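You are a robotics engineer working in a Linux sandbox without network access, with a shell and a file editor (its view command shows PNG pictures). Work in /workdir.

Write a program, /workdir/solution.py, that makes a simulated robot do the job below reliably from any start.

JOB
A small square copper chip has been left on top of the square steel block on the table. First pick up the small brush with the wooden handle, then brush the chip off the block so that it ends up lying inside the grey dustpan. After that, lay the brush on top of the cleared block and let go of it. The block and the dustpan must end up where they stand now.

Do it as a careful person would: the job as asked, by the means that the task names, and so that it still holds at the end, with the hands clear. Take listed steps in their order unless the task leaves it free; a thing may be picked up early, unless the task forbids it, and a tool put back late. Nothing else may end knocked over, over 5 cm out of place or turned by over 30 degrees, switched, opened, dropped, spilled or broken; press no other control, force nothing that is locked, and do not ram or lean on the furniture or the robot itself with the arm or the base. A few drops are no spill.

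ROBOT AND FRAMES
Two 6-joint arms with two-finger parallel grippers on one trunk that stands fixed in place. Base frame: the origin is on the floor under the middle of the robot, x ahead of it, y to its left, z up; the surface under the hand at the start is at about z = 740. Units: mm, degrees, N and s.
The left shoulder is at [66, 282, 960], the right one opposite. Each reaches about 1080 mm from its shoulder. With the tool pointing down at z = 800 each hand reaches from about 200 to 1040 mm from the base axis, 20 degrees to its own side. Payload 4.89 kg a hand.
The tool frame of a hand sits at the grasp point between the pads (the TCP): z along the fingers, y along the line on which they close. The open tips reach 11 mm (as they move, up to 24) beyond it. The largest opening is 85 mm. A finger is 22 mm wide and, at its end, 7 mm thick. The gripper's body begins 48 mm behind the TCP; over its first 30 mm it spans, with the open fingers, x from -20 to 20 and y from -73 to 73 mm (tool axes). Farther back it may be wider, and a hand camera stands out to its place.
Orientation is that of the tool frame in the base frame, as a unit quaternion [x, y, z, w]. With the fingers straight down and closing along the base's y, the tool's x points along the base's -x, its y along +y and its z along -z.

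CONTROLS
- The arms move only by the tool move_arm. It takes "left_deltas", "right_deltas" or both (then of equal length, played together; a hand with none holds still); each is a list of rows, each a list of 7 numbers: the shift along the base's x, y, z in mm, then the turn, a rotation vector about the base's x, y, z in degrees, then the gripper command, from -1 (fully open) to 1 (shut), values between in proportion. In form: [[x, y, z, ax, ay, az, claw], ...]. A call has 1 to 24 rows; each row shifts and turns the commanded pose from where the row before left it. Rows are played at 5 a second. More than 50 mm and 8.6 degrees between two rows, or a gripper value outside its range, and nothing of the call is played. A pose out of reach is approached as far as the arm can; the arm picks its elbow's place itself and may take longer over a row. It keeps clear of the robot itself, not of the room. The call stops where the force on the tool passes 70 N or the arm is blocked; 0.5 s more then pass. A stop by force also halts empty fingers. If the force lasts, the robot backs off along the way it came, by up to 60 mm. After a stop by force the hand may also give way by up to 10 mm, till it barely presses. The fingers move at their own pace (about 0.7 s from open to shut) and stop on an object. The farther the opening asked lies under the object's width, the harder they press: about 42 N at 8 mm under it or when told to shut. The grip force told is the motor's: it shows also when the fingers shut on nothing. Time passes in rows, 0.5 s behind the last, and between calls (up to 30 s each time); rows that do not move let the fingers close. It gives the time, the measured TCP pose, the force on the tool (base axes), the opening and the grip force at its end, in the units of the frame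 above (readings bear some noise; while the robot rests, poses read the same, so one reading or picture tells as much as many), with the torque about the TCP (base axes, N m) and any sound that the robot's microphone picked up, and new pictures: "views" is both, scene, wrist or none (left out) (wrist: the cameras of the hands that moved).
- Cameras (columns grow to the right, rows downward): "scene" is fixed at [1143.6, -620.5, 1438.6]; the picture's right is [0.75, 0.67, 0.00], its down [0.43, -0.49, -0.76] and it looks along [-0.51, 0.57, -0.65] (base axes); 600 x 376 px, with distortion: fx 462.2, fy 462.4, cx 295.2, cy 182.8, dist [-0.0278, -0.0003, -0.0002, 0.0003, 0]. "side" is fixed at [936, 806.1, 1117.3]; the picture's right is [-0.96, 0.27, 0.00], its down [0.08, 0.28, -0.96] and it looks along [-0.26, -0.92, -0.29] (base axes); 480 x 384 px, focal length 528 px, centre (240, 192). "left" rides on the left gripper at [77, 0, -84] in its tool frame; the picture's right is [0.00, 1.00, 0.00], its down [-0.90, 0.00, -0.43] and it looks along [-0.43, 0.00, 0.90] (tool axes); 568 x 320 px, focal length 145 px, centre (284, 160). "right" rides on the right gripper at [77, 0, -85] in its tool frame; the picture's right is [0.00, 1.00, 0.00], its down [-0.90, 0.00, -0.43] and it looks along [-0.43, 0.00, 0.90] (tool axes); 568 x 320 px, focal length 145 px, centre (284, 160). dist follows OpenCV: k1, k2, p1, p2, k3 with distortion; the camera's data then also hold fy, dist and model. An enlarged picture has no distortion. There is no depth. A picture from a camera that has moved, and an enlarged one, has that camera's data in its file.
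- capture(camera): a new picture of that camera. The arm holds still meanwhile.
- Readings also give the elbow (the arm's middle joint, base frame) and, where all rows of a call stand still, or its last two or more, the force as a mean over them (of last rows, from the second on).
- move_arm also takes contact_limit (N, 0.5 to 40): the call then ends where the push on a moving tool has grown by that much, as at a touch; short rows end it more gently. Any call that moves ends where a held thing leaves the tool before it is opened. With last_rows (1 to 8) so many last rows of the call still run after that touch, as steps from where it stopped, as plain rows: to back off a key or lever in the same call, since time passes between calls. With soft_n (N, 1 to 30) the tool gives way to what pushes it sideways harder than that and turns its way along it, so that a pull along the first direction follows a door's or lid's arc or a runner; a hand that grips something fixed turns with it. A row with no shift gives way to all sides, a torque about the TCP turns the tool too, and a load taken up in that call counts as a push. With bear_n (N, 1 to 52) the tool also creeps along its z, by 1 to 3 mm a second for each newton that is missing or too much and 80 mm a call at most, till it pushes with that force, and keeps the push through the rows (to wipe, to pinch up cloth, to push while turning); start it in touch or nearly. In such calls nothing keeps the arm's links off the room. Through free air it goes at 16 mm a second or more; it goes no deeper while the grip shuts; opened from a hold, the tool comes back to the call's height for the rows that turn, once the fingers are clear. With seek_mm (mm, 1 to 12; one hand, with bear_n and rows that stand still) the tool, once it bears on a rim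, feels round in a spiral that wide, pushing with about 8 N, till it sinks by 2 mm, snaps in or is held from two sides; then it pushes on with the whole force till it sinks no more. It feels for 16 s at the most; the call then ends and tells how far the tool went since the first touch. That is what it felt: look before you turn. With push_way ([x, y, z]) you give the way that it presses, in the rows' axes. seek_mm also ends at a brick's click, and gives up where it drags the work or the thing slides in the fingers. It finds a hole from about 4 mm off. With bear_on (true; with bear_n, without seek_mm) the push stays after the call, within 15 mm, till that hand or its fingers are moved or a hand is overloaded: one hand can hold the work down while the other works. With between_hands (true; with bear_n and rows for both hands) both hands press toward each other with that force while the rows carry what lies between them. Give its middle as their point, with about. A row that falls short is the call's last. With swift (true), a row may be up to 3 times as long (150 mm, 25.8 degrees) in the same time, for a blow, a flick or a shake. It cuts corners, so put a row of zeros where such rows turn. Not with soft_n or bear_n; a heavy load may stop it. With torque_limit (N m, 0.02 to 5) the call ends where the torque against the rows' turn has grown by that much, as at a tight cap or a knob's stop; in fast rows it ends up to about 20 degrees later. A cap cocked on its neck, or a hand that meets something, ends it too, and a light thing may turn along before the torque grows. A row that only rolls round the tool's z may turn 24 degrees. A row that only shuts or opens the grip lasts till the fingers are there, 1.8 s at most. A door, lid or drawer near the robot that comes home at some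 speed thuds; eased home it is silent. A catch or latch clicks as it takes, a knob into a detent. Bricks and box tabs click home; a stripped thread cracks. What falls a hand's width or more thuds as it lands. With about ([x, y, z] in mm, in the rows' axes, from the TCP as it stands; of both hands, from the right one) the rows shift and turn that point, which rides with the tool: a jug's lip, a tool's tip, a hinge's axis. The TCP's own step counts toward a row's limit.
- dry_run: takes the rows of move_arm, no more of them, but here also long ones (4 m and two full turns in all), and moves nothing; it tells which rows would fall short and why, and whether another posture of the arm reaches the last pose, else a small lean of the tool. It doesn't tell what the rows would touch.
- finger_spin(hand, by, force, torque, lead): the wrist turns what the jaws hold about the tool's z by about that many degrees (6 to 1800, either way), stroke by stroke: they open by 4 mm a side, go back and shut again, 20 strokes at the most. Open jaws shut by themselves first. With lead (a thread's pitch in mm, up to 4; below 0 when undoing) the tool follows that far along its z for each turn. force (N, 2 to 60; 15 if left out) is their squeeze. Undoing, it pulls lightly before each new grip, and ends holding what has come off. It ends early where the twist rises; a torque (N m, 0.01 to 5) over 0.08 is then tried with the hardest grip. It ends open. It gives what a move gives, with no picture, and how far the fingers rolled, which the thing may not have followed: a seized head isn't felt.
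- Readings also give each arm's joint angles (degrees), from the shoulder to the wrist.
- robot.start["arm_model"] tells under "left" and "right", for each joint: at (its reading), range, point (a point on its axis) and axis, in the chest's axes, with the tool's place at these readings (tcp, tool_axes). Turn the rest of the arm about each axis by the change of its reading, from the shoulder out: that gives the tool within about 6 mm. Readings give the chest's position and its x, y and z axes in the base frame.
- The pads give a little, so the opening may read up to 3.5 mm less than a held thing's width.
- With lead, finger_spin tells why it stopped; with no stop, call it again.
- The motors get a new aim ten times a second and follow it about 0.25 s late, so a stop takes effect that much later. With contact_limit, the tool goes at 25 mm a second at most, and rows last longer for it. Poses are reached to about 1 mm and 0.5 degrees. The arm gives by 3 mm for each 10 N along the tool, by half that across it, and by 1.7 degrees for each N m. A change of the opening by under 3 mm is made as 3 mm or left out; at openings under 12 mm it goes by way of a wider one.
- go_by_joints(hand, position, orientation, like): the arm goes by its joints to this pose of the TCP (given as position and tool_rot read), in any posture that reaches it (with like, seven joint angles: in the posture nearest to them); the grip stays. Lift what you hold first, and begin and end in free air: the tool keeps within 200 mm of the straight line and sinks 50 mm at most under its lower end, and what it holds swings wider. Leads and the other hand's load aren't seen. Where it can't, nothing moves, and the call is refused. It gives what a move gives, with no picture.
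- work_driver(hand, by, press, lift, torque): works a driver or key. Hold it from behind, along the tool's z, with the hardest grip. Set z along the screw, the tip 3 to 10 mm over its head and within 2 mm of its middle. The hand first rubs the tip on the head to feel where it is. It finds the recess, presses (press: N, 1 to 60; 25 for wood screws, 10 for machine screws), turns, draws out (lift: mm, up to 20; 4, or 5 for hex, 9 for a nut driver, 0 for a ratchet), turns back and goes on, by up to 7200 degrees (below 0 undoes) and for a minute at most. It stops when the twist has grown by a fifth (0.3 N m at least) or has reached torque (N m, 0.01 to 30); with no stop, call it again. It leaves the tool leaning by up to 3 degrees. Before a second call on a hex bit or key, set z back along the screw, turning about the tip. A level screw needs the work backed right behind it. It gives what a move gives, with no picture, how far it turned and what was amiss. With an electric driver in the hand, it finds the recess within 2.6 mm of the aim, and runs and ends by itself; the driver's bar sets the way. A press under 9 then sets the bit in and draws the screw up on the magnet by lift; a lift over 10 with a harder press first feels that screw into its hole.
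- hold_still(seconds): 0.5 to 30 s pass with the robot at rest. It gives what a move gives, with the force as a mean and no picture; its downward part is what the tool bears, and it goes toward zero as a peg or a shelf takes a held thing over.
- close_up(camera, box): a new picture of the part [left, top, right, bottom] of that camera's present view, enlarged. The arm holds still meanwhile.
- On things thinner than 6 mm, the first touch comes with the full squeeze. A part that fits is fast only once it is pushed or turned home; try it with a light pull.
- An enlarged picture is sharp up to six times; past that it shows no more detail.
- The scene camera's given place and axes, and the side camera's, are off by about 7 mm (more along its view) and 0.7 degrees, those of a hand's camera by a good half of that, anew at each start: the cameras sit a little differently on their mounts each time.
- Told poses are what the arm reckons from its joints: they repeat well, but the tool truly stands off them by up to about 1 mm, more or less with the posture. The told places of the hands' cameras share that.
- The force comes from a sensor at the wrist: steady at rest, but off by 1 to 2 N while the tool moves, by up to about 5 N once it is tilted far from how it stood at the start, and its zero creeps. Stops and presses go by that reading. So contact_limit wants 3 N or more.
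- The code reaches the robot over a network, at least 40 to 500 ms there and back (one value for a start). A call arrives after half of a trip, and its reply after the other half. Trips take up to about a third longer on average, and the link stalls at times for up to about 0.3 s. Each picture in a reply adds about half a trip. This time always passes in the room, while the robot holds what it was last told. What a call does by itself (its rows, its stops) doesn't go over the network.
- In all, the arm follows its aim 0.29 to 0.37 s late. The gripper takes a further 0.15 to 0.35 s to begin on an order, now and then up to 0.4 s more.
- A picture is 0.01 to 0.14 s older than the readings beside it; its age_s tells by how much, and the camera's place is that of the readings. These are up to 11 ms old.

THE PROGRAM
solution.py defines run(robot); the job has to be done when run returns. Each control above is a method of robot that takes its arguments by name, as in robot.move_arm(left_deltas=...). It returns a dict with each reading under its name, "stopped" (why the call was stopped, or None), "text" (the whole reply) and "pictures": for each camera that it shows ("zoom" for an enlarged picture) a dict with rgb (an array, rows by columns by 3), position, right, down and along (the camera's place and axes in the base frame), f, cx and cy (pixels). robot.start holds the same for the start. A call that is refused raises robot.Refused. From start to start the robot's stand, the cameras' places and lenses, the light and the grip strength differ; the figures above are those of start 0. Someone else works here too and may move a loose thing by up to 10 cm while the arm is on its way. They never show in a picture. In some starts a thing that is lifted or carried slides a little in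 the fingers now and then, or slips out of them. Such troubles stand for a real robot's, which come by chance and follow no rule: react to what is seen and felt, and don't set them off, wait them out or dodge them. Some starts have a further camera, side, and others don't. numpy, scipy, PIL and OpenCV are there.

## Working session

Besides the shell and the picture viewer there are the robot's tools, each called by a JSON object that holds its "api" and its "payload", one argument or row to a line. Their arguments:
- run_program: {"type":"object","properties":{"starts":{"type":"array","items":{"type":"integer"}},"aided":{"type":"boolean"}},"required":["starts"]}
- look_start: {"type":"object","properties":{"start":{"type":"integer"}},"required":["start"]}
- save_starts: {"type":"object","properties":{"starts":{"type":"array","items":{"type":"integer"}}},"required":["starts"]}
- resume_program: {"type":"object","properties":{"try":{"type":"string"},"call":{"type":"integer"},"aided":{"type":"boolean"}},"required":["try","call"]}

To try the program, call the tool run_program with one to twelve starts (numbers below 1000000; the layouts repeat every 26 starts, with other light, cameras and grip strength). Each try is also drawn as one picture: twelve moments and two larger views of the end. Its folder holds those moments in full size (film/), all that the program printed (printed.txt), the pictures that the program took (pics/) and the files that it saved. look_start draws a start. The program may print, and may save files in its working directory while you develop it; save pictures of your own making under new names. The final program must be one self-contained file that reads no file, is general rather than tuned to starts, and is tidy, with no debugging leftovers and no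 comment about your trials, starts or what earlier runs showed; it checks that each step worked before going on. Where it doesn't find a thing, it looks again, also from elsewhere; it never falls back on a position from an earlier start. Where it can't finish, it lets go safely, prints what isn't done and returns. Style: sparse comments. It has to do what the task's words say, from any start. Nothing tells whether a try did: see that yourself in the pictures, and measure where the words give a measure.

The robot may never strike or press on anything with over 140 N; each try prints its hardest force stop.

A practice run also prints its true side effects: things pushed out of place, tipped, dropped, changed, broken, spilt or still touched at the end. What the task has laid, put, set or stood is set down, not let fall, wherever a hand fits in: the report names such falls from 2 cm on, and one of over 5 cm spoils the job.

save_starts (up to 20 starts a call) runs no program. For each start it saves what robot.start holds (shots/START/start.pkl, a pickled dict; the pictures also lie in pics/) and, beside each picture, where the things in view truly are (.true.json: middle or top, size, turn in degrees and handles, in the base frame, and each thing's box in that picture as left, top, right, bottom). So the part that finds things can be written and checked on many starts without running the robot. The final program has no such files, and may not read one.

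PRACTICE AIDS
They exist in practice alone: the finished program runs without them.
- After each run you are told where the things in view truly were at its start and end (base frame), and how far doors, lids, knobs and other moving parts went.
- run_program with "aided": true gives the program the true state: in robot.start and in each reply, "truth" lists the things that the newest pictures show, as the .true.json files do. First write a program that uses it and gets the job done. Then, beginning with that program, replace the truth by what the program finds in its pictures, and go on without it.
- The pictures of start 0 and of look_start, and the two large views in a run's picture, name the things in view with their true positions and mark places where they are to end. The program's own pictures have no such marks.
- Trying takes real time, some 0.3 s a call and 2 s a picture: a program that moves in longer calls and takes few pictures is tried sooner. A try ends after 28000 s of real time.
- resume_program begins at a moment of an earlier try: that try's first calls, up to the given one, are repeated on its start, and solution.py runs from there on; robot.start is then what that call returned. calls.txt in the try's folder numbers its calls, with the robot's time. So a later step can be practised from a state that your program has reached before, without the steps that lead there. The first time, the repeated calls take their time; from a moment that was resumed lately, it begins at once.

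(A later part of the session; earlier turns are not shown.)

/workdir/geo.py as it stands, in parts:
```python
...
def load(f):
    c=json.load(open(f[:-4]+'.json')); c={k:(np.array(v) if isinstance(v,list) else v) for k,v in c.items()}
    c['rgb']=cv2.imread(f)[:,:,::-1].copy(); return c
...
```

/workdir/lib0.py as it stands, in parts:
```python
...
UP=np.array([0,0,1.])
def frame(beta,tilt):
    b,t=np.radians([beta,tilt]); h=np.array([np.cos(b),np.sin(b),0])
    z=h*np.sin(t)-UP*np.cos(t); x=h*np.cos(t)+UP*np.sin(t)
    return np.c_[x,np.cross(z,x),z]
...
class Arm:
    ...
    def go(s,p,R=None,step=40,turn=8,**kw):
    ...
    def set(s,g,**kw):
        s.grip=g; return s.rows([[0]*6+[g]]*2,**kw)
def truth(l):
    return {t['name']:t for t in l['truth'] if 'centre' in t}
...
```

{"api": "resume_program", "payload": {
  "try": "runs/008_start3",
  "call": 37,
  "aided": true
}}

```text
start 3: the program ran to its end; ended at 43 s after 6 calls; force stops 0; side effects: dustpan was pushed out of place; brass brush is still touched; dustpan is still touched; picture: runs/009_start3/film.png
truly, at the start (base frame, mm): brass brush middle [780.0, 185.0, 750.0], turned -180.0 degrees; copper offcut middle [800.0, -30.0, 773.0], turned 90.0 degrees; dustpan top [900.0, -270.0, 745.0], turned 90.0 degrees; steel bench block middle [800.0, -30.0, 755.0], turned 90.0 degrees
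truly, at the end (base frame, mm): brass brush middle [800.0, -62.0, 803.0], turned 180.0 degrees; copper offcut middle [799.0, -105.0, 763.0], turned 87.0 degrees; dustpan top [799.0, -223.0, 752.0], turned 90.0 degrees; steel bench block middle [800.0, -30.0, 755.0], turned 90.0 degrees; dustpan middle [799.0, -263.0, 775.0], turned 90.0 degrees; plastic chair middle [910.0, -346.0, 403.0], turned 180.0 degrees
      T: copper [800.0, -30.0, 773.0] y90.0 t0; dustpa [799.0, -262.0, 775.0] y90.0 t5; steel  [800.0, -30.0, 755.0] y90.0 t0; brass  [799.0, 71.0, 803.0] y180.0 t15;
   38.9 [800.3 125.4 829. ] F [0.0, -0.1, -0.6] M [0.03, 0.0, -0.02] w 18.0 None
   41.1 [800.4 -22.8 829.1] F [0.1, 0.7, -0.5] M [-0.07, 0.06, -0.03] w 18.0 None
      T: copper [799.0, -105.0, 763.0] y87.0 t5; dustpa [799.0, -263.0, 775.0] y90.0 t5; steel  [800.0, -30.0, 755.0] y90.0 t0; brass  [800.0, -62.0, 803.0] y180.0 t15;
      T: copper [799.0, -105.0, 763.0] y87.0 t5; dustpa [799.0, -263.0, 775.0] y90.0 t5; steel  [800.0, -30.0, 755.0] y90.0 t0; brass  [800.0, -62.0, 803.0] y180.0 t15;
```

```bash
cd /workdir; cat lib0.py > solution.py; sed 's/%s/[80,80]/' exp_t.txt >> solution.py
```

```text
(no output)
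```

{"api": "resume_program", "payload": {
  "try": "runs/008_start3",
  "call": 37,
  "aided": true
}}

```text
start 3: the program ran to its end; ended at 43 s after 6 calls; force stops 0; side effects: dustpan was pushed out of place; brass brush is still touched; dustpan is still touched; picture: runs/010_start3/film.png
truly, at the start (base frame, mm): brass brush middle [780.0, 185.0, 750.0], turned -180.0 degrees; copper offcut middle [800.0, -30.0, 773.0], turned 90.0 degrees; dustpan top [900.0, -270.0, 745.0], turned 90.0 degrees; steel bench block middle [800.0, -30.0, 755.0], turned 90.0 degrees
truly, at the end (base frame, mm): brass brush middle [800.0, -73.0, 804.0], turned 180.0 degrees; copper offcut middle [796.0, -123.0, 763.0], turned 95.0 degrees; dustpan top [799.0, -223.0, 751.0], turned 90.0 degrees; steel bench block middle [800.0, -30.0, 755.0], turned 90.0 degrees; dustpan middle [799.0, -262.0, 775.0], turned 90.0 degrees; plastic chair middle [910.0, -346.0, 403.0], turned 180.0 degrees
      T: copper [800.0, -30.0, 773.0] y90.0 t0; dustpa [799.0, -262.0, 775.0] y90.0 t5; steel  [800.0, -30.0, 755.0] y90.0 t0; brass  [799.0, 71.0, 803.0] y180.0 t15;
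   38.9 [800.3 125.4 829. ] F [0.0, -0.1, -0.6] M [0.03, 0.0, -0.02] w 18.0 None
   40.9 [800.5 -33.7 830.1] F [-0.2, 0.4, 0.0] M [0.01, -0.02, 0.0] w 18.0 None
      T: copper [796.0, -123.0, 764.0] y95.0 t5; dustpa [799.0, -262.0, 775.0] y90.0 t4; steel  [800.0, -30.0, 755.0] y90.0 t0; brass  [800.0, -73.0, 804.0] y180.0 t15;
      T: copper [796.0, -123.0, 763.0] y95.0 t5; dustpa [799.0, -262.0, 775.0] y90.0 t4; steel  [800.0, -30.0, 755.0] y90.0 t0; brass  [800.0, -73.0, 804.0] y180.0 t15;
```

```bash
cd /workdir; cat lib0.py > solution.py; sed 's/%s/[120,60]/' exp_t.txt >> solution.py
```

```text
(no output)
```

{"api": "resume_program", "payload": {
  "try": "runs/008_start3",
  "call": 37,
  "aided": true
}}

```text
start 3: the program ran to its end; ended at 42 s after 6 calls; force stops 0; side effects: dustpan was pushed out of place; brass brush is still touched; dustpan is still touched; picture: runs/011_start3/film.png
truly, at the start (base frame, mm): brass brush middle [780.0, 185.0, 750.0], turned -180.0 degrees; copper offcut middle [800.0, -30.0, 773.0], turned 90.0 degrees; dustpan top [900.0, -270.0, 745.0], turned 90.0 degrees; steel bench block middle [800.0, -30.0, 755.0], turned 90.0 degrees
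truly, at the end (base frame, mm): brass brush middle [799.0, -94.0, 804.0], turned 180.0 degrees; copper offcut middle [798.0, -113.0, 762.0], turned 89.0 degrees; dustpan top [799.0, -223.0, 751.0], turned 90.0 degrees; steel bench block middle [800.0, -30.0, 755.0], turned 90.0 degrees; dustpan middle [799.0, -262.0, 775.0], turned 90.0 degrees; plastic chair middle [910.0, -346.0, 403.0], turned 180.0 degrees
      T: copper [800.0, -30.0, 773.0] y90.0 t0; dustpa [799.0, -262.0, 775.0] y90.0 t5; steel  [800.0, -30.0, 755.0] y90.0 t0; brass  [799.0, 71.0, 803.0] y180.0 t15;
   38.9 [800.3 125.4 829. ] F [0.0, -0.1, -0.6] M [0.03, 0.0, -0.02] w 18.0 None
   40.0 [799.6 -54.2 829.2] F [-0.3, 0.4, -0.5] M [-0.04, -0.01, -0.01] w 18.0 None
      T: copper [798.0, -113.0, 763.0] y89.0 t5; dustpa [799.0, -262.0, 775.0] y90.0 t4; steel  [800.0, -30.0, 755.0] y90.0 t0; brass  [799.0, -94.0, 804.0] y180.0 t15;
      T: copper [798.0, -113.0, 762.0] y89.0 t5; dustpa [799.0, -262.0, 775.0] y90.0 t4; steel  [800.0, -30.0, 755.0] y90.0 t0; brass  [799.0, -94.0, 804.0] y180.0 t15;
```

```bash
cd /workdir; cat > exp.py <<'E'
import io,contextlib
def run(robot):
    T=truth(robot.start); y0=T['steel bench block']['centre'][1]; dy=y0+30
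    B=Arm(robot,'right'); out=[]
    def pan():
        r=robot.capture(camera='right'); t=[t for t in r['truth'] if t['name']=='dustpan' and 'top' in t]
        if not t: t=[t for t in robot.capture(camera='scene')['truth'] if t['name']=='dustpan' and 'top' in t]
        return t[0]
    with contextlib.redirect_stdout(io.StringIO()):
        R=frame(90,40); B.grip=0.0
        h=np.array([900,-440+dy,790.])
        B.go([h[0],h[1],950],frame(90,0))
        B.go(h-R[:,2]*90,R)
        t=pan(); out.append(t['top'])
        B.go(h-R[:,2]*2,R,step=15)
        l=B.set(1); out.append((l['right_width'],l['right_finger_force']))
        heel=B.R.T@(np.array([900,-355+dy,740])-B.p)
        def panto(x,y,th,**kw):
            R=frame(90,40+th); l=B.go(np.array([x,y+dy,740])-R@heel,R,**kw); t=pan()
            out.append((th,t['top'],l['right_contact_force'][2],l['right_moment'][0],l['right_width']))
        panto(800,-345,0,step=12)
        panto(800,-345,6.3,turn=1.5)
        panto(800,-315,6.3,step=8)
        panto(800,-345,6.3,step=8)
        panto(800,-345,0,turn=1.5)
        panto(900,-355,0,step=12)
    print(*out,sep='\n')
E
cat lib0.py exp.py > solution.py
```

```text
(no output)
```

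{"api": "run_program", "payload": {
  "starts": [0,1,2,3,4,5],
  "aided": true
}}

```text
start 0: the program ran to its end; ended at 23 s after 17 calls; force stops 0; side effects: dustpan is still touched; picture: runs/012_start0/film.png
truly, at the start (base frame, mm): brass brush middle [780.0, 185.0, 750.0], turned -180.0 degrees; copper offcut middle [800.0, -30.0, 773.0], turned 90.0 degrees; dustpan top [900.0, -270.0, 745.0], turned 90.0 degrees; steel bench block middle [800.0, -30.0, 755.0], turned 90.0 degrees; dustpan middle [900.0, -308.0, 772.0], turned 90.0 degrees
truly, at the end (base frame, mm): brass brush middle [780.0, 185.0, 750.0], turned -180.0 degrees; copper offcut middle [800.0, -30.0, 773.0], turned 90.0 degrees; dustpan top [897.0, -269.0, 745.0], turned 90.0 degrees; steel bench block middle [800.0, -30.0, 755.0], turned 90.0 degrees; dustpan middle [898.0, -307.0, 772.0], turned 90.0 degrees; plastic chair middle [910.0, -345.0, 403.0], turned -180.0 degrees
[900.0, -270.0, 745.0]
(21.8, 42.1)
(0, [801.0, -259.0, 745.0], -0.4, 0.02, 21.8)
(6.3, [799.0, -261.0, 752.0], 1.5, 0.04, 21.8)
(6.3, [799.0, -231.0, 752.0], 3.8, 0.34, 21.8)
(6.3, [800.0, -259.0, 753.0], 4.2, 0.52, 21.8)
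(0, [799.0, -261.0, 745.0], 2.6, 0.32, 21.8)
(0, [897.0, -269.0, 745.0], -0.4, 0.17, 21.8)

start 1: the program ran to its end; ended at 22 s after 17 calls; force stops 0; side effects: dustpan is still touched; picture: runs/012_start1/film.png
truly, at the start (base frame, mm): brass brush middle [780.0, 285.0, 750.0], turned -180.0 degrees; copper offcut middle [800.0, 70.0, 773.0], turned 90.0 degrees; dustpan top [900.0, -170.0, 745.0], turned 90.0 degrees; steel bench block middle [800.0, 70.0, 755.0], turned 90.0 degrees; dustpan middle [900.0, -208.0, 772.0], turned 90.0 degrees
truly, at the end (base frame, mm): brass brush middle [780.0, 285.0, 750.0], turned -180.0 degrees; copper offcut middle [800.0, 70.0, 773.0], turned 90.0 degrees; dustpan top [898.0, -169.0, 745.0], turned 91.0 degrees; steel bench block middle [800.0, 70.0, 755.0], turned 90.0 degrees; dustpan middle [899.0, -207.0, 772.0], turned 91.0 degrees; plastic chair middle [910.0, -246.0, 403.0], turned 180.0 degrees
[900.0, -170.0, 745.0]
(22.0, 28.1)
(0, [801.0, -160.0, 745.0], 0.5, -0.07, 22.0)
(6.3, [800.0, -162.0, 752.0], 4.6, -0.07, 22.0)
(6.3, [801.0, -133.0, 752.0], 5.1, 0.0, 22.0)
(6.3, [800.0, -159.0, 754.0], 4.2, 0.01, 22.0)
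(0, [800.0, -161.0, 745.0], 0.3, 0.04, 22.0)
(0, [898.0, -169.0, 745.0], 0.4, -0.07, 22.0)

start 2: the program ran to its end; ended at 23 s after 17 calls; force stops 0; side effects: dustpan is still touched; picture: runs/012_start2/film.png
truly, at the start (base frame, mm): brass brush middle [780.0, 235.0, 750.0], turned -180.0 degrees; copper offcut middle [800.0, 20.0, 773.0], turned 90.0 degrees; dustpan top [900.0, -220.0, 745.0], turned 90.0 degrees; steel bench block middle [800.0, 20.0, 755.0], turned 90.0 degrees; dustpan middle [900.0, -258.0, 772.0], turned 90.0 degrees
truly, at the end (base frame, mm): brass brush middle [780.0, 235.0, 750.0], turned -180.0 degrees; copper offcut middle [800.0, 20.0, 773.0], turned 90.0 degrees; dustpan top [897.0, -220.0, 745.0], turned 91.0 degrees; steel bench block middle [800.0, 20.0, 755.0], turned 90.0 degrees; dustpan middle [897.0, -258.0, 772.0], turned 91.0 degrees; plastic chair middle [910.0, -296.0, 403.0], turned 180.0 degrees
[900.0, -220.0, 745.0]
(22.1, 39.7)
(0, [801.0, -210.0, 745.0], -0.3, -0.15, 22.1)
(6.3, [799.0, -212.0, 751.0], 0.5, -0.3, 22.1)
(6.3, [800.0, -183.0, 750.0], 3.2, 0.07, 22.1)
(6.3, [799.0, -209.0, 753.0], 3.5, 0.07, 22.1)
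(0, [801.0, -212.0, 745.0], -1.0, 0.06, 22.1)
(0, [897.0, -220.0, 745.0], -0.4, -0.21, 22.1)

start 3: the program ran to its end; ended at 20 s after 17 calls; force stops 0; side effects: dustpan is still touched; picture: runs/012_start3/film.png
truly, at the start (base frame, mm): brass brush middle [780.0, 185.0, 750.0], turned -180.0 degrees; copper offcut middle [800.0, -30.0, 773.0], turned 90.0 degrees; dustpan top [900.0, -270.0, 745.0], turned 90.0 degrees; steel bench block middle [800.0, -30.0, 755.0], turned 90.0 degrees
truly, at the end (base frame, mm): brass brush middle [780.0, 185.0, 750.0], turned -180.0 degrees; copper offcut middle [800.0, -30.0, 773.0], turned 90.0 degrees; dustpan top [899.0, -269.0, 745.0], turned 90.0 degrees; steel bench block middle [800.0, -30.0, 755.0], turned 90.0 degrees; dustpan middle [899.0, -307.0, 772.0], turned 90.0 degrees; plastic chair middle [910.0, -346.0, 403.0], turned 180.0 degrees
[900.0, -270.0, 745.0]
(22.0, 28.6)
(0, [800.0, -260.0, 745.0], 0.0, 0.02, 22.0)
(6.3, [800.0, -262.0, 746.0], 2.4, 0.08, 22.0)
(6.3, [800.0, -233.0, 747.0], 3.3, 0.19, 22.0)
(6.3, [800.0, -260.0, 748.0], 2.1, 0.24, 22.0)
(0, [800.0, -259.0, 747.0], -1.8, 0.25, 22.0)
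(0, [899.0, -269.0, 745.0], -0.5, -0.03, 22.0)

start 4: the program ran to its end; ended at 23 s after 17 calls; force stops 0; side effects: dustpan is still touched; picture: runs/012_start4/film.png
truly, at the start (base frame, mm): brass brush middle [780.0, 285.0, 750.0], turned -180.0 degrees; copper offcut middle [800.0, 70.0, 773.0], turned 90.0 degrees; dustpan top [900.0, -170.0, 745.0], turned 90.0 degrees; steel bench block middle [800.0, 70.0, 755.0], turned 90.0 degrees; dustpan middle [900.0, -208.0, 772.0], turned 90.0 degrees
truly, at the end (base frame, mm): brass brush middle [780.0, 285.0, 750.0], turned -180.0 degrees; copper offcut middle [800.0, 70.0, 773.0], turned 90.0 degrees; dustpan top [900.0, -167.0, 748.0], turned 90.0 degrees; steel bench block middle [800.0, 70.0, 755.0], turned 90.0 degrees; dustpan middle [900.0, -204.0, 776.0], turned 90.0 degrees; plastic chair middle [910.0, -245.0, 403.0], turned -180.0 degrees
[900.0, -170.0, 745.0]
(22.0, 27.3)
(0, [802.0, -160.0, 745.0], -0.5, 0.26, 22.0)
(6.3, [801.0, -161.0, 745.0], 1.7, 0.36, 22.0)
(6.3, [801.0, -132.0, 746.0], 4.8, 0.52, 22.0)
(6.3, [800.0, -158.0, 747.0], 2.5, 0.37, 22.0)
(0, [801.0, -158.0, 747.0], -1.9, 0.3, 22.0)
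(0, [899.0, -167.0, 748.0], -1.5, 0.27, 22.0)

start 5: the program ran to its end; ended at 22 s after 17 calls; force stops 0; side effects: dustpan is still touched; picture: runs/012_start5/film.png
truly, at the start (base frame, mm): brass brush middle [780.0, 235.0, 750.0], turned -180.0 degrees; copper offcut middle [800.0, 20.0, 773.0], turned 90.0 degrees; dustpan top [900.0, -220.0, 745.0], turned 90.0 degrees; steel bench block middle [800.0, 20.0, 755.0], turned 90.0 degrees; dustpan middle [900.0, -258.0, 772.0], turned 90.0 degrees
truly, at the end (base frame, mm): brass brush middle [780.0, 235.0, 750.0], turned -180.0 degrees; copper offcut middle [800.0, 20.0, 773.0], turned 90.0 degrees; dustpan top [897.0, -220.0, 745.0], turned 91.0 degrees; steel bench block middle [800.0, 20.0, 755.0], turned 90.0 degrees; dustpan middle [897.0, -258.0, 772.0], turned 91.0 degrees; plastic chair middle [910.0, -296.0, 403.0], turned 180.0 degrees
[900.0, -220.0, 745.0]
(21.8, 23.2)
(0, [801.0, -209.0, 745.0], 1.5, -0.32, 21.8)
(6.3, [800.0, -212.0, 751.0], 5.7, -0.31, 21.8)
(6.3, [800.0, -183.0, 752.0], 7.4, -0.26, 21.8)
(6.3, [800.0, -209.0, 754.0], 5.0, -0.4, 21.8)
(0, [800.0, -210.0, 746.0], 2.7, -0.26, 21.8)
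(0, [897.0, -220.0, 745.0], 1.9, -0.36, 21.8)
```

```bash
cd /workdir; python3 - <<'E'
import pickle
for cam in ('scene','side','left','right'):
    S=set()
    for s in range(40):
        p=pickle.load(open(f'shots/{s}/start.pkl','rb'))['pictures'][cam]
        S.add((p['rgb'].shape,round(p['f']/20)*20 if cam in('scene','side') else p['f'],p.get('model')))
    print(cam,sorted(S,key=str))
E
sed -i "s/^        print('  ',l\['clock'\].*/        if l['stopped']: print('   STOP',s.hand,l['clock'],l['stopped'][:70])/" lib0.py
cat > exp.py <<'E'
G=45
LOG=[]
def run(robot):
    try: main(robot)
    finally: pickle.dump(LOG,open('log.pkl','wb'))
def main(robot):
    A=Arm(robot,'left'); B=Arm(robot,'right')
    K={}
    def see(cam,tag):
        r=robot.capture(camera=cam)
        for rr in (r,robot.capture(camera='scene')):
            for t in rr['truth']: K[t['name'][:3]+('T' if 'top' in t else '')]=t
        LOG.append((tag,cam,r['pictures'][cam],dict(K),A.last['left_position'],A.last['left_tool_rot'],B.last['right_position'],B.last['right_tool_rot'],rr['pictures']['scene']))
    def hd(a): return np.array([np.cos(np.radians(a)),np.sin(np.radians(a)),0])
    see('left','start'); K0=dict(K); y0=K['ste']['centre'][1]
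    A.grip=-0.1
    h=np.array(K['bra']['handles'][0])
    A.go([h[0],h[1]+40,920],frame(-90,20))
    for d in(110,60,60):
        see('left','pre'); h=np.array(K['bra']['handles'][0]); beta=K['bra']['yaw']+90; R=frame(beta,G)
        A.go(h-R[:,2]*d,R)
    see('left','pre')
    A.go(h-R[:,2]*12+UP*5,R,step=15); see('left','at')
    l=A.set(1); see('left','held'); print('w',l['left_width'],l['left_finger_force'],'moved',[k for k in K0 if 'centre' in K[k] and np.linalg.norm(np.subtract(K[k]['centre'],K0[k]['centre']))>8])
    if l['left_width']<10: return
    b=K['bra']; loc=A.R.T@(np.array([*b['centre'][:2],740])+hd(beta)*82-A.p)
    c0=A.R.T@(np.array(b['centre'])-A.p)
    def inhand(tag):
        see('left',tag); b=K['bra']; d=A.R.T@(np.array(b['centre'])-A.p)-c0
        pitch=G-np.degrees(np.arccos(-A.R[2,2]))
        if np.linalg.norm(d)>2.5: print('  slid',tag,d,b['tilt'],round(pitch),A.last['left_width'])
        if A.last['left_width']<10: raise SystemExit
    def tipto(P,pitch,**kw):
        R=frame(-90,G-pitch); return A.go(np.array(P)-R@loc,R,**kw)
    def chip(tag):
        c=np.array(K['cop']['centre']); lip=K['dusT']['top'][1]+133.5
        print(' ',tag,'chip in %.0f x %.0f z %.0f tilt %d'%(lip-c[1],c[0]-K['dusT']['top'][0],c[2],K['cop']['tilt']),'panz',K['dusT']['top'][2]); return c,lip
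    A.go(A.p+UP*50); inhand('lift')
    R=frame(90,40); B.grip=0.0
    t=np.array(K['dusT']['top']); h=np.array([t[0],t[1]-170,790.])
    B.go([h[0],h[1],950],frame(90,0))
    B.go(h-R[:,2]*90,R); see('right','ppre')
    t=np.array(K['dusT']['top']); h=np.array([t[0],t[1]-170,790.])
    if np.linalg.norm(t-K0['dusT']['top'])>5: print('PAN MOVED',t)
    B.go(h-R[:,2]*2,R,step=15); l=B.set(1); see('right','pheld')
    heel=B.R.T@(np.array([t[0],t[1]-85,740])-B.p)
    def panto(x,lip,th,**kw):
        R=frame(90,40+th); l=B.go(np.array([x,lip-218.5,740])-R@heel,R,**kw); see('right','pan')
        if l['right_width']<10: print('pan lost'); raise SystemExit
    e=y0-50
    panto(800,e-25,0,step=12); panto(800,e-25,6.3,turn=1.5)
    for i in range(3):
        z=K['dusT']['top'][2]; print('  panz',z)
        if z>=752: break
        heel+=B.R.T@UP*(753-z)*0.9; panto(800,e-25,6.3)
    panto(800,e+6,6.3,step=3,contact_limit=5); print('  lip gap',e-K['dusT']['top'][1]-133.5,'panz',K['dusT']['top'][2],'block',K['ste']['centre'])
    tipto([800,y0+75,795],15); inhand('look'); c,lip=chip('before')
    tipto([c[0],c[1]+28,772],15,step=10); inhand('down')
    tipto([c[0],e-70,772],15,step=50); A.go(A.p+UP*15); tipto([800,e+30,795],15); inhand('swept'); chip('swept')
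    panto(800,e-55,6.3,step=8); chip('back'); panto(800,e-55,0,turn=1.5); inhand('flat'); c,lip=chip('flat')
    d=lip-c[1]-25
    def zz(d): return np.interp(d,[-5,0,40,43,52],[742.5,743,749.5,749.5,747])
    def pp(d): return np.interp(d,[-10,60],[35,18])
    if d<70:
        tipto([c[0],lip-d,790],pp(d)); tipto([c[0],lip-d,zz(d)],pp(d),step=10)
        for d2 in (0,40,43,52,75,100):
            if d2>d: tipto([c[0],lip-d2,zz(d2)],pp(d2),step=10)
        A.go(A.p+[0,15,40]); 
    tipto([800,e+10,795],15); inhand('pushed'); chip('pushed')
    panto(t[0],t[1]+133.5,0,step=12); chip('home')
    B.set(0); B.go(B.p-B.R[:,2]*80); see('right','done')
    tipto([800,y0-78,790],0); inhand('over'); tipto([800,y0-78,770.5],0,step=5); A.set(-0.2); A.go(A.p-A.R[:,2]*80); see('left','done')
E
cat lib0.py exp.py > solution.py
```

```text
scene [((376, 600, 3), 340, 'radial'), ((376, 600, 3), 360, 'radial'), ((376, 600, 3), 380, 'radial'), ((376, 600, 3), 400, 'radial'), ((376, 600, 3), 420, 'radial'), ((376, 600, 3), 440, 'radial'), ((376, 600, 3), 460, 'radial'), ((376, 600, 3), 480, 'radial'), ((376, 600, 3), 500, 'radial')]
side [((384, 480, 3), 420, None), ((384, 480, 3), 440, None), ((384, 480, 3), 460, None), ((384, 480, 3), 480, None), ((384, 480, 3), 500, None), ((384, 480, 3), 520, None)]
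left [((320, 568, 3), 144.9, None)]
right [((320, 568, 3), 144.9, None)]
```

{"api": "run_program", "payload": {
  "starts": [0,1,2,3,4,5,6,7,8,9,10,11],
  "aided": true
}}

```text
start 0: the program ran to its end; ended at 72 s after 85 calls; force stops 0; side effects: none; picture: runs/013_start0/film.png
truly, at the start (base frame, mm): brass brush middle [780.0, 185.0, 750.0], turned -180.0 degrees; copper offcut middle [800.0, -30.0, 773.0], turned 90.0 degrees; dustpan top [900.0, -270.0, 745.0], turned 90.0 degrees; steel bench block middle [800.0, -30.0, 755.0], turned 90.0 degrees; dustpan middle [900.0, -308.0, 772.0], turned 90.0 degrees
truly, at the end (base frame, mm): brass brush middle [799.0, -26.0, 780.0], turned 180.0 degrees; copper offcut middle [897.0, -252.0, 747.0], turned 90.0 degrees; dustpan top [898.0, -270.0, 745.0], turned 90.0 degrees; steel bench block middle [800.0, -30.0, 755.0], turned 90.0 degrees; dustpan middle [899.0, -307.0, 772.0], turned 90.0 degrees; plastic chair middle [910.0, -345.0, 403.0], turned -180.0 degrees; plastic chair middle [940.0, 236.0, 403.0], turned -1.0 degrees
w 18.1 42.1 moved []
  panz 752.0
   STOP right 33.2 stopped in row 11 (right hand): the force on the tool changed by as mu
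  lip gap -0.5 panz 753.0 block [800.0, -30.0, 755.0]
  before chip in -50 x 1 z 773 tilt 0 panz 753.0
  swept chip in 26 x -1 z 766 tilt 4 panz 753.0
  back chip in 26 x 1 z 767 tilt 4 panz 753.0
  flat chip in 26 x -1 z 748 tilt 10 panz 745.0
  pushed chip in 116 x -1 z 747 tilt 1 panz 745.0
  home chip in 116 x -1 z 748 tilt 0 panz 745.0

start 1: the program ran to its end; ended at 71 s after 85 calls; force stops 0; side effects: none; picture: runs/013_start1/film.png
truly, at the start (base frame, mm): brass brush middle [780.0, 285.0, 750.0], turned -180.0 degrees; copper offcut middle [800.0, 70.0, 773.0], turned 90.0 degrees; dustpan top [900.0, -170.0, 745.0], turned 90.0 degrees; steel bench block middle [800.0, 70.0, 755.0], turned 90.0 degrees; dustpan middle [900.0, -208.0, 772.0], turned 90.0 degrees
truly, at the end (base frame, mm): brass brush middle [800.0, 74.0, 780.0], turned 180.0 degrees; copper offcut middle [897.0, -153.0, 747.0], turned 91.0 degrees; dustpan top [900.0, -170.0, 745.0], turned 90.0 degrees; steel bench block middle [800.0, 70.0, 755.0], turned 90.0 degrees; dustpan middle [901.0, -208.0, 772.0], turned 90.0 degrees; plastic chair middle [910.0, -246.0, 403.0], turned 180.0 degrees; plastic chair middle [940.0, 336.0, 403.0], turned -1.0 degrees
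w 18.0 28.9 moved []
  panz 751.0
  panz 753.0
   STOP right 32.6 stopped in row 11 (right hand): the force on the tool changed by as mu
  lip gap -0.5 panz 755.0 block [800.0, 70.0, 755.0]
  before chip in -50 x 0 z 773 tilt 0 panz 755.0
  swept chip in 80 x 0 z 763 tilt 7 panz 754.0
  back chip in 78 x 0 z 761 tilt 6 panz 753.0
  flat chip in 78 x 0 z 748 tilt 0 panz 745.0
  pushed chip in 118 x 0 z 747 tilt 0 panz 745.0
  home chip in 116 x -3 z 748 tilt 0 panz 745.0

start 2: the program ran to its end; ended at 77 s after 85 calls; force stops 0; side effects: none; picture: runs/013_start2/film.png
truly, at the start (base frame, mm): brass brush middle [780.0, 235.0, 750.0], turned -180.0 degrees; copper offcut middle [800.0, 20.0, 773.0], turned 90.0 degrees; dustpan top [900.0, -220.0, 745.0], turned 90.0 degrees; steel bench block middle [800.0, 20.0, 755.0], turned 90.0 degrees; dustpan middle [900.0, -258.0, 772.0], turned 90.0 degrees
truly, at the end (base frame, mm): brass brush middle [800.0, 23.0, 780.0], turned 180.0 degrees; copper offcut middle [893.0, -203.0, 747.0], turned 92.0 degrees; dustpan top [898.0, -220.0, 745.0], turned 90.0 degrees; steel bench block middle [800.0, 20.0, 755.0], turned 90.0 degrees; dustpan middle [899.0, -258.0, 772.0], turned 90.0 degrees; plastic chair middle [910.0, -296.0, 403.0], turned 180.0 degrees; plastic chair middle [940.0, 286.0, 403.0], turned -1.0 degrees
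w 17.9 40.1 moved []
  panz 751.0
  panz 753.0
   STOP right 36.6 stopped in row 11 (right hand): the force on the tool changed by as mu
  lip gap -0.5 panz 755.0 block [800.0, 20.0, 755.0]
  before chip in -50 x 0 z 773 tilt 0 panz 755.0
  swept chip in 86 x -2 z 763 tilt 7 panz 755.0
  back chip in 86 x -2 z 763 tilt 7 panz 755.0
  flat chip in 84 x -2 z 748 tilt 0 panz 745.0
  pushed chip in 118 x -1 z 747 tilt 0 panz 745.0
  home chip in 116 x -5 z 748 tilt 0 panz 745.0

start 3: the program ran to its end; ended at 12 s after 23 calls; force stops 0; side effects: none; picture: runs/013_start3/film.png
truly, at the start (base frame, mm): brass brush middle [780.0, 185.0, 750.0], turned -180.0 degrees; copper offcut middle [800.0, -30.0, 773.0], turned 90.0 degrees; dustpan top [900.0, -270.0, 745.0], turned 90.0 degrees; steel bench block middle [800.0, -30.0, 755.0], turned 90.0 degrees
truly, at the end (base frame, mm): brass brush middle [779.0, 186.0, 750.0], turned 180.0 degrees; copper offcut middle [800.0, -30.0, 773.0], turned 90.0 degrees; dustpan top [900.0, -270.0, 745.0], turned 90.0 degrees; steel bench block middle [800.0, -30.0, 755.0], turned 90.0 degrees; plastic chair middle [940.0, 236.0, 403.0], turned -1.0 degrees
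w 18.0 28.6 moved []
   STOP left 11.9 stopped in row 2 (left hand): the held thing left the tool; the comman
  slid lift [-35.8   0.2  34.6] 0 0 0.0

start 4: the program ran to its end; ended at 77 s after 85 calls; force stops 0; side effects: none; picture: runs/013_start4/film.png
truly, at the start (base frame, mm): brass brush middle [780.0, 285.0, 750.0], turned -180.0 degrees; copper offcut middle [800.0, 70.0, 773.0], turned 90.0 degrees; dustpan top [900.0, -170.0, 745.0], turned 90.0 degrees; steel bench block middle [800.0, 70.0, 755.0], turned 90.0 degrees; dustpan middle [900.0, -208.0, 772.0], turned 90.0 degrees
truly, at the end (base frame, mm): brass brush middle [801.0, 73.0, 780.0], turned -180.0 degrees; copper offcut middle [901.0, -153.0, 747.0], turned 90.0 degrees; dustpan top [901.0, -169.0, 745.0], turned 90.0 degrees; steel bench block middle [800.0, 70.0, 755.0], turned 90.0 degrees; dustpan middle [901.0, -206.0, 772.0], turned 90.0 degrees; plastic chair middle [910.0, -245.0, 403.0], turned -180.0 degrees
w 17.9 27.3 moved []
  panz 746.0
  panz 754.0
   STOP right 35.4 stopped in row 11 (right hand): the force on the tool changed by as mu
  lip gap -0.5 panz 755.0 block [800.0, 70.0, 755.0]
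  before chip in -50 x 1 z 773 tilt 0 panz 756.0
  slid swept [-3.  -1.1  3.1] 19 15 17.9
  swept chip in 88 x 1 z 764 tilt 8 panz 755.0
  back chip in 88 x 2 z 762 tilt 7 panz 754.0
  slid flat [-3.  -1.1  3.1] 19 15 17.9
  flat chip in 88 x 1 z 748 tilt 0 panz 745.0
  slid pushed [-3.1 -0.3  4.8] 18 15 17.9
  pushed chip in 118 x 0 z 747 tilt 0 panz 745.0
  home chip in 118 x -1 z 748 tilt 0 panz 745.0
  slid over [-3.9 -0.2  5.6] 3 0 17.9

start 5: the program ran to its end; ended at 76 s after 86 calls; force stops 0; side effects: none; picture: runs/013_start5/film.png
truly, at the start (base frame, mm): brass brush middle [780.0, 235.0, 750.0], turned -180.0 degrees; copper offcut middle [800.0, 20.0, 773.0], turned 90.0 degrees; dustpan top [900.0, -220.0, 745.0], turned 90.0 degrees; steel bench block middle [800.0, 20.0, 755.0], turned 90.0 degrees; dustpan middle [900.0, -258.0, 772.0], turned 90.0 degrees
truly, at the end (base frame, mm): brass brush middle [799.0, 25.0, 780.0], turned 180.0 degrees; copper offcut middle [891.0, -201.0, 747.0], turned 93.0 degrees; dustpan top [898.0, -220.0, 745.0], turned 90.0 degrees; steel bench block middle [800.0, 20.0, 755.0], turned 90.0 degrees; dustpan middle [899.0, -258.0, 772.0], turned 90.0 degrees; plastic chair middle [910.0, -296.0, 403.0], turned 180.0 degrees; plastic chair middle [940.0, 286.0, 403.0], turned -1.0 degrees
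w 17.9 22.4 moved []
  panz 752.0
   STOP right 32.9 stopped in row 11 (right hand): the force on the tool changed by as mu
  lip gap -0.5 panz 752.0 block [800.0, 20.0, 755.0]
  before chip in -50 x 1 z 773 tilt 0 panz 753.0
  swept chip in 24 x 0 z 764 tilt 5 panz 752.0
  back chip in 24 x 0 z 767 tilt 4 panz 753.0
  flat chip in 22 x -1 z 748 tilt 10 panz 745.0
  pushed chip in 118 x 0 z 747 tilt 0 panz 745.0
  home chip in 114 x -7 z 747 tilt 0 panz 745.0

start 6: the program ran to its end; ended at 74 s after 85 calls; force stops 0; side effects: none; picture: runs/013_start6/film.png
truly, at the start (base frame, mm): brass brush middle [780.0, 185.0, 750.0], turned -180.0 degrees; copper offcut middle [800.0, -30.0, 773.0], turned 90.0 degrees; dustpan top [900.0, -270.0, 745.0], turned 90.0 degrees; steel bench block middle [800.0, -30.0, 755.0], turned 90.0 degrees; dustpan middle [900.0, -308.0, 772.0], turned 90.0 degrees
truly, at the end (base frame, mm): brass brush middle [799.0, -26.0, 780.0], turned 180.0 degrees; copper offcut middle [888.0, -251.0, 747.0], turned 93.0 degrees; dustpan top [897.0, -271.0, 745.0], turned 91.0 degrees; steel bench block middle [800.0, -30.0, 755.0], turned 90.0 degrees; dustpan middle [898.0, -309.0, 772.0], turned 91.0 degrees; plastic chair middle [910.0, -346.0, 403.0], turned 180.0 degrees; plastic chair middle [940.0, 236.0, 403.0], turned -1.0 degrees
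w 17.9 23.6 moved ['bra']
  panz 751.0
  panz 755.0
   STOP right 34.1 stopped in row 11 (right hand): the force on the tool changed by as mu
  lip gap -0.5 panz 755.0 block [800.0, -30.0, 755.0]
  before chip in -50 x 1 z 773 tilt 0 panz 755.0
  swept chip in 82 x 0 z 763 tilt 7 panz 754.0
  back chip in 82 x 0 z 764 tilt 7 panz 755.0
  flat chip in 80 x -1 z 748 tilt 0 panz 745.0
  pushed chip in 116 x -1 z 747 tilt 0 panz 745.0
  home chip in 114 x -9 z 747 tilt 0 panz 745.0

start 7: the program ran to its end; ended at 83 s after 86 calls; force stops 0; side effects: none; picture: runs/013_start7/film.png
truly, at the start (base frame, mm): brass brush middle [780.0, 285.0, 750.0], turned -180.0 degrees; copper offcut middle [800.0, 70.0, 773.0], turned 90.0 degrees; dustpan top [900.0, -170.0, 745.0], turned 90.0 degrees; steel bench block middle [800.0, 70.0, 755.0], turned 90.0 degrees
truly, at the end (base frame, mm): brass brush middle [801.0, 73.0, 780.0], turned -180.0 degrees; copper offcut middle [895.0, -151.0, 747.0], turned 91.0 degrees; dustpan top [898.0, -170.0, 745.0], turned 90.0 degrees; steel bench block middle [800.0, 70.0, 755.0], turned 90.0 degrees; dustpan middle [899.0, -208.0, 772.0], turned 90.0 degrees; plastic chair middle [910.0, -246.0, 403.0], turned 180.0 degrees; plastic chair middle [940.0, 336.0, 403.0], turned -1.0 degrees
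w 18.0 37.8 moved []
  panz 752.0
   STOP right 37.2 stopped in row 11 (right hand): the force on the tool changed by as mu
  lip gap 0.5 panz 752.0 block [800.0, 70.0, 755.0]
  before chip in -50 x 1 z 773 tilt 0 panz 752.0
  swept chip in 24 x 1 z 762 tilt 5 panz 751.0
  back chip in 24 x 1 z 764 tilt 5 panz 752.0
  flat chip in 22 x 0 z 748 tilt 10 panz 745.0
  slid pushed [-4.9 -0.6  6.5] 19 15 18.0
  pushed chip in 116 x 0 z 747 tilt 0 panz 745.0
  home chip in 114 x -4 z 748 tilt 0 panz 745.0
  slid over [-6.  -0.5  6.4] 4 0 18.0

start 8: the program ran to its end; ended at 77 s after 86 calls; force stops 0; side effects: none; picture: runs/013_start8/film.png
truly, at the start (base frame, mm): brass brush middle [780.0, 235.0, 750.0], turned -180.0 degrees; copper offcut middle [800.0, 20.0, 773.0], turned 90.0 degrees; dustpan top [900.0, -220.0, 745.0], turned 90.0 degrees; steel bench block middle [800.0, 20.0, 755.0], turned 90.0 degrees; dustpan middle [900.0, -258.0, 772.0], turned 90.0 degrees
truly, at the end (base frame, mm): brass brush middle [800.0, 24.0, 780.0], turned -180.0 degrees; copper offcut middle [896.0, -203.0, 747.0], turned 90.0 degrees; dustpan top [899.0, -219.0, 745.0], turned 91.0 degrees; steel bench block middle [800.0, 20.0, 755.0], turned 90.0 degrees; dustpan middle [899.0, -257.0, 772.0], turned 91.0 degrees; plastic chair middle [910.0, -296.0, 403.0], turned 180.0 degrees; plastic chair middle [940.0, 286.0, 403.0], turned -1.0 degrees
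w 18.1 43.9 moved []
  panz 752.0
   STOP right 33.3 stopped in row 11 (right hand): the force on the tool changed by as mu
  lip gap 0.5 panz 752.0 block [800.0, 20.0, 755.0]
  before chip in -50 x -1 z 773 tilt 0 panz 752.0
  swept chip in 26 x -3 z 763 tilt 5 panz 751.0
  back chip in 26 x -2 z 763 tilt 5 panz 752.0
  flat chip in 24 x -2 z 748 tilt 10 panz 745.0
  pushed chip in 118 x -2 z 747 tilt 0 panz 745.0
  home chip in 118 x -3 z 748 tilt 0 panz 746.0

start 9: the program ran to its end; ended at 95 s after 85 calls; force stops 0; side effects: none; picture: runs/013_start9/film.png
truly, at the start (base frame, mm): brass brush middle [780.0, 185.0, 750.0], turned -180.0 degrees; copper offcut middle [800.0, -30.0, 773.0], turned 90.0 degrees; dustpan top [900.0, -270.0, 745.0], turned 90.0 degrees; steel bench block middle [800.0, -30.0, 755.0], turned 90.0 degrees
truly, at the end (base frame, mm): brass brush middle [802.0, -28.0, 780.0], turned 180.0 degrees; copper offcut middle [896.0, -254.0, 747.0], turned 91.0 degrees; dustpan top [898.0, -269.0, 745.0], turned 90.0 degrees; steel bench block middle [800.0, -30.0, 755.0], turned 90.0 degrees; dustpan middle [898.0, -307.0, 772.0], turned 90.0 degrees; plastic chair middle [910.0, -346.0, 403.0], turned 180.0 degrees; plastic chair middle [940.0, 236.0, 403.0], turned -1.0 degrees
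w 18.0 33.1 moved ['bra']
  panz 751.0
  panz 753.0
   STOP right 46.1 stopped in row 11 (right hand): the force on the tool changed by as mu
  lip gap -0.5 panz 755.0 block [800.0, -30.0, 755.0]
  before chip in -50 x 0 z 773 tilt 0 panz 755.0
  slid down [-1.1 -0.3  2.9] 16 14 18.0
  slid swept [-1.6 -1.4  1.8] 16 15 18.0
  swept chip in 94 x 0 z 762 tilt 7 panz 754.0
  back chip in 94 x 0 z 761 tilt 7 panz 754.0
  slid flat [-1.6 -1.4  1.8] 16 15 18.0
  flat chip in 94 x 0 z 748 tilt 0 panz 745.0
  slid pushed [-2.8 -1.2  5.8] 15 15 18.0
  pushed chip in 120 x 0 z 747 tilt 0 panz 745.0
  home chip in 118 x -2 z 748 tilt 0 panz 745.0
  slid over [-4.8 -0.6  7.4] 3 0 18.0

start 10: the program ran to its end; ended at 86 s after 85 calls; force stops 0; side effects: none; picture: runs/013_start10/film.png
truly, at the start (base frame, mm): brass brush middle [780.0, 285.0, 750.0], turned -180.0 degrees; copper offcut middle [800.0, 70.0, 773.0], turned 90.0 degrees; dustpan top [900.0, -170.0, 745.0], turned 90.0 degrees; steel bench block middle [800.0, 70.0, 755.0], turned 90.0 degrees; dustpan middle [900.0, -208.0, 772.0], turned 90.0 degrees
truly, at the end (base frame, mm): brass brush middle [801.0, 73.0, 780.0], turned 180.0 degrees; copper offcut middle [895.0, -153.0, 747.0], turned 91.0 degrees; dustpan top [899.0, -169.0, 745.0], turned 90.0 degrees; steel bench block middle [800.0, 70.0, 755.0], turned 90.0 degrees; dustpan middle [899.0, -207.0, 772.0], turned 90.0 degrees; plastic chair middle [910.0, -246.0, 403.0], turned 180.0 degrees; plastic chair middle [940.0, 336.0, 403.0], turned -1.0 degrees
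w 17.9 41.3 moved []
  panz 751.0
  panz 753.0
   STOP right 40.8 stopped in row 11 (right hand): the force on the tool changed by as mu
  lip gap -0.5 panz 755.0 block [800.0, 70.0, 755.0]
  before chip in -50 x 1 z 773 tilt 0 panz 755.0
  swept chip in 90 x -1 z 763 tilt 8 panz 755.0
  back chip in 90 x -1 z 762 tilt 7 panz 755.0
  flat chip in 90 x -1 z 748 tilt 1 panz 745.0
  slid pushed [-1.4  0.2  2.5] 14 15 17.9
  pushed chip in 118 x -1 z 747 tilt 0 panz 745.0
  home chip in 116 x -4 z 747 tilt 0 panz 745.0

start 11: the program ran to its end; ended at 93 s after 86 calls; force stops 0; side effects: none; picture: runs/013_start11/film.png
truly, at the start (base frame, mm): brass brush middle [780.0, 235.0, 750.0], turned -180.0 degrees; copper offcut middle [800.0, 20.0, 773.0], turned 90.0 degrees; dustpan top [900.0, -220.0, 745.0], turned 90.0 degrees; steel bench block middle [800.0, 20.0, 755.0], turned 90.0 degrees; dustpan middle [900.0, -258.0, 772.0], turned 90.0 degrees
truly, at the end (base frame, mm): brass brush middle [803.0, 84.0, 776.0], turned -178.0 degrees; copper offcut middle [890.0, -148.0, 748.0], turned 90.0 degrees; dustpan top [900.0, -221.0, 745.0], turned 90.0 degrees; steel bench block middle [800.0, 20.0, 755.0], turned 90.0 degrees; dustpan middle [900.0, -259.0, 772.0], turned 90.0 degrees; plastic chair middle [910.0, -296.0, 403.0], turned 180.0 degrees; plastic chair middle [940.0, 286.0, 403.0], turned -1.0 degrees
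w 17.8 43.0 moved []
  panz 752.0
   STOP right 42.8 stopped in row 11 (right hand): the force on the tool changed by as mu
  lip gap 0.5 panz 752.0 block [800.0, 20.0, 755.0]
  before chip in -50 x 0 z 773 tilt 0 panz 752.0
  slid swept [-1.9  0.7  2.5] 18 15 17.8
  swept chip in 26 x -3 z 764 tilt 5 panz 752.0
  back chip in 26 x -3 z 765 tilt 5 panz 752.0
  slid flat [-1.9  0.7  2.5] 18 15 17.8
  flat chip in 24 x -3 z 748 tilt 10 panz 745.0
  slid pushed [-26.8   0.4 -37.2] 37 15 18.5
  pushed chip in 62 x -5 z 748 tilt 0 panz 745.0
  home chip in 62 x -9 z 748 tilt 0 panz 745.0
  slid over [-26.6  -0.  -37.7] 21 0 18.5
```

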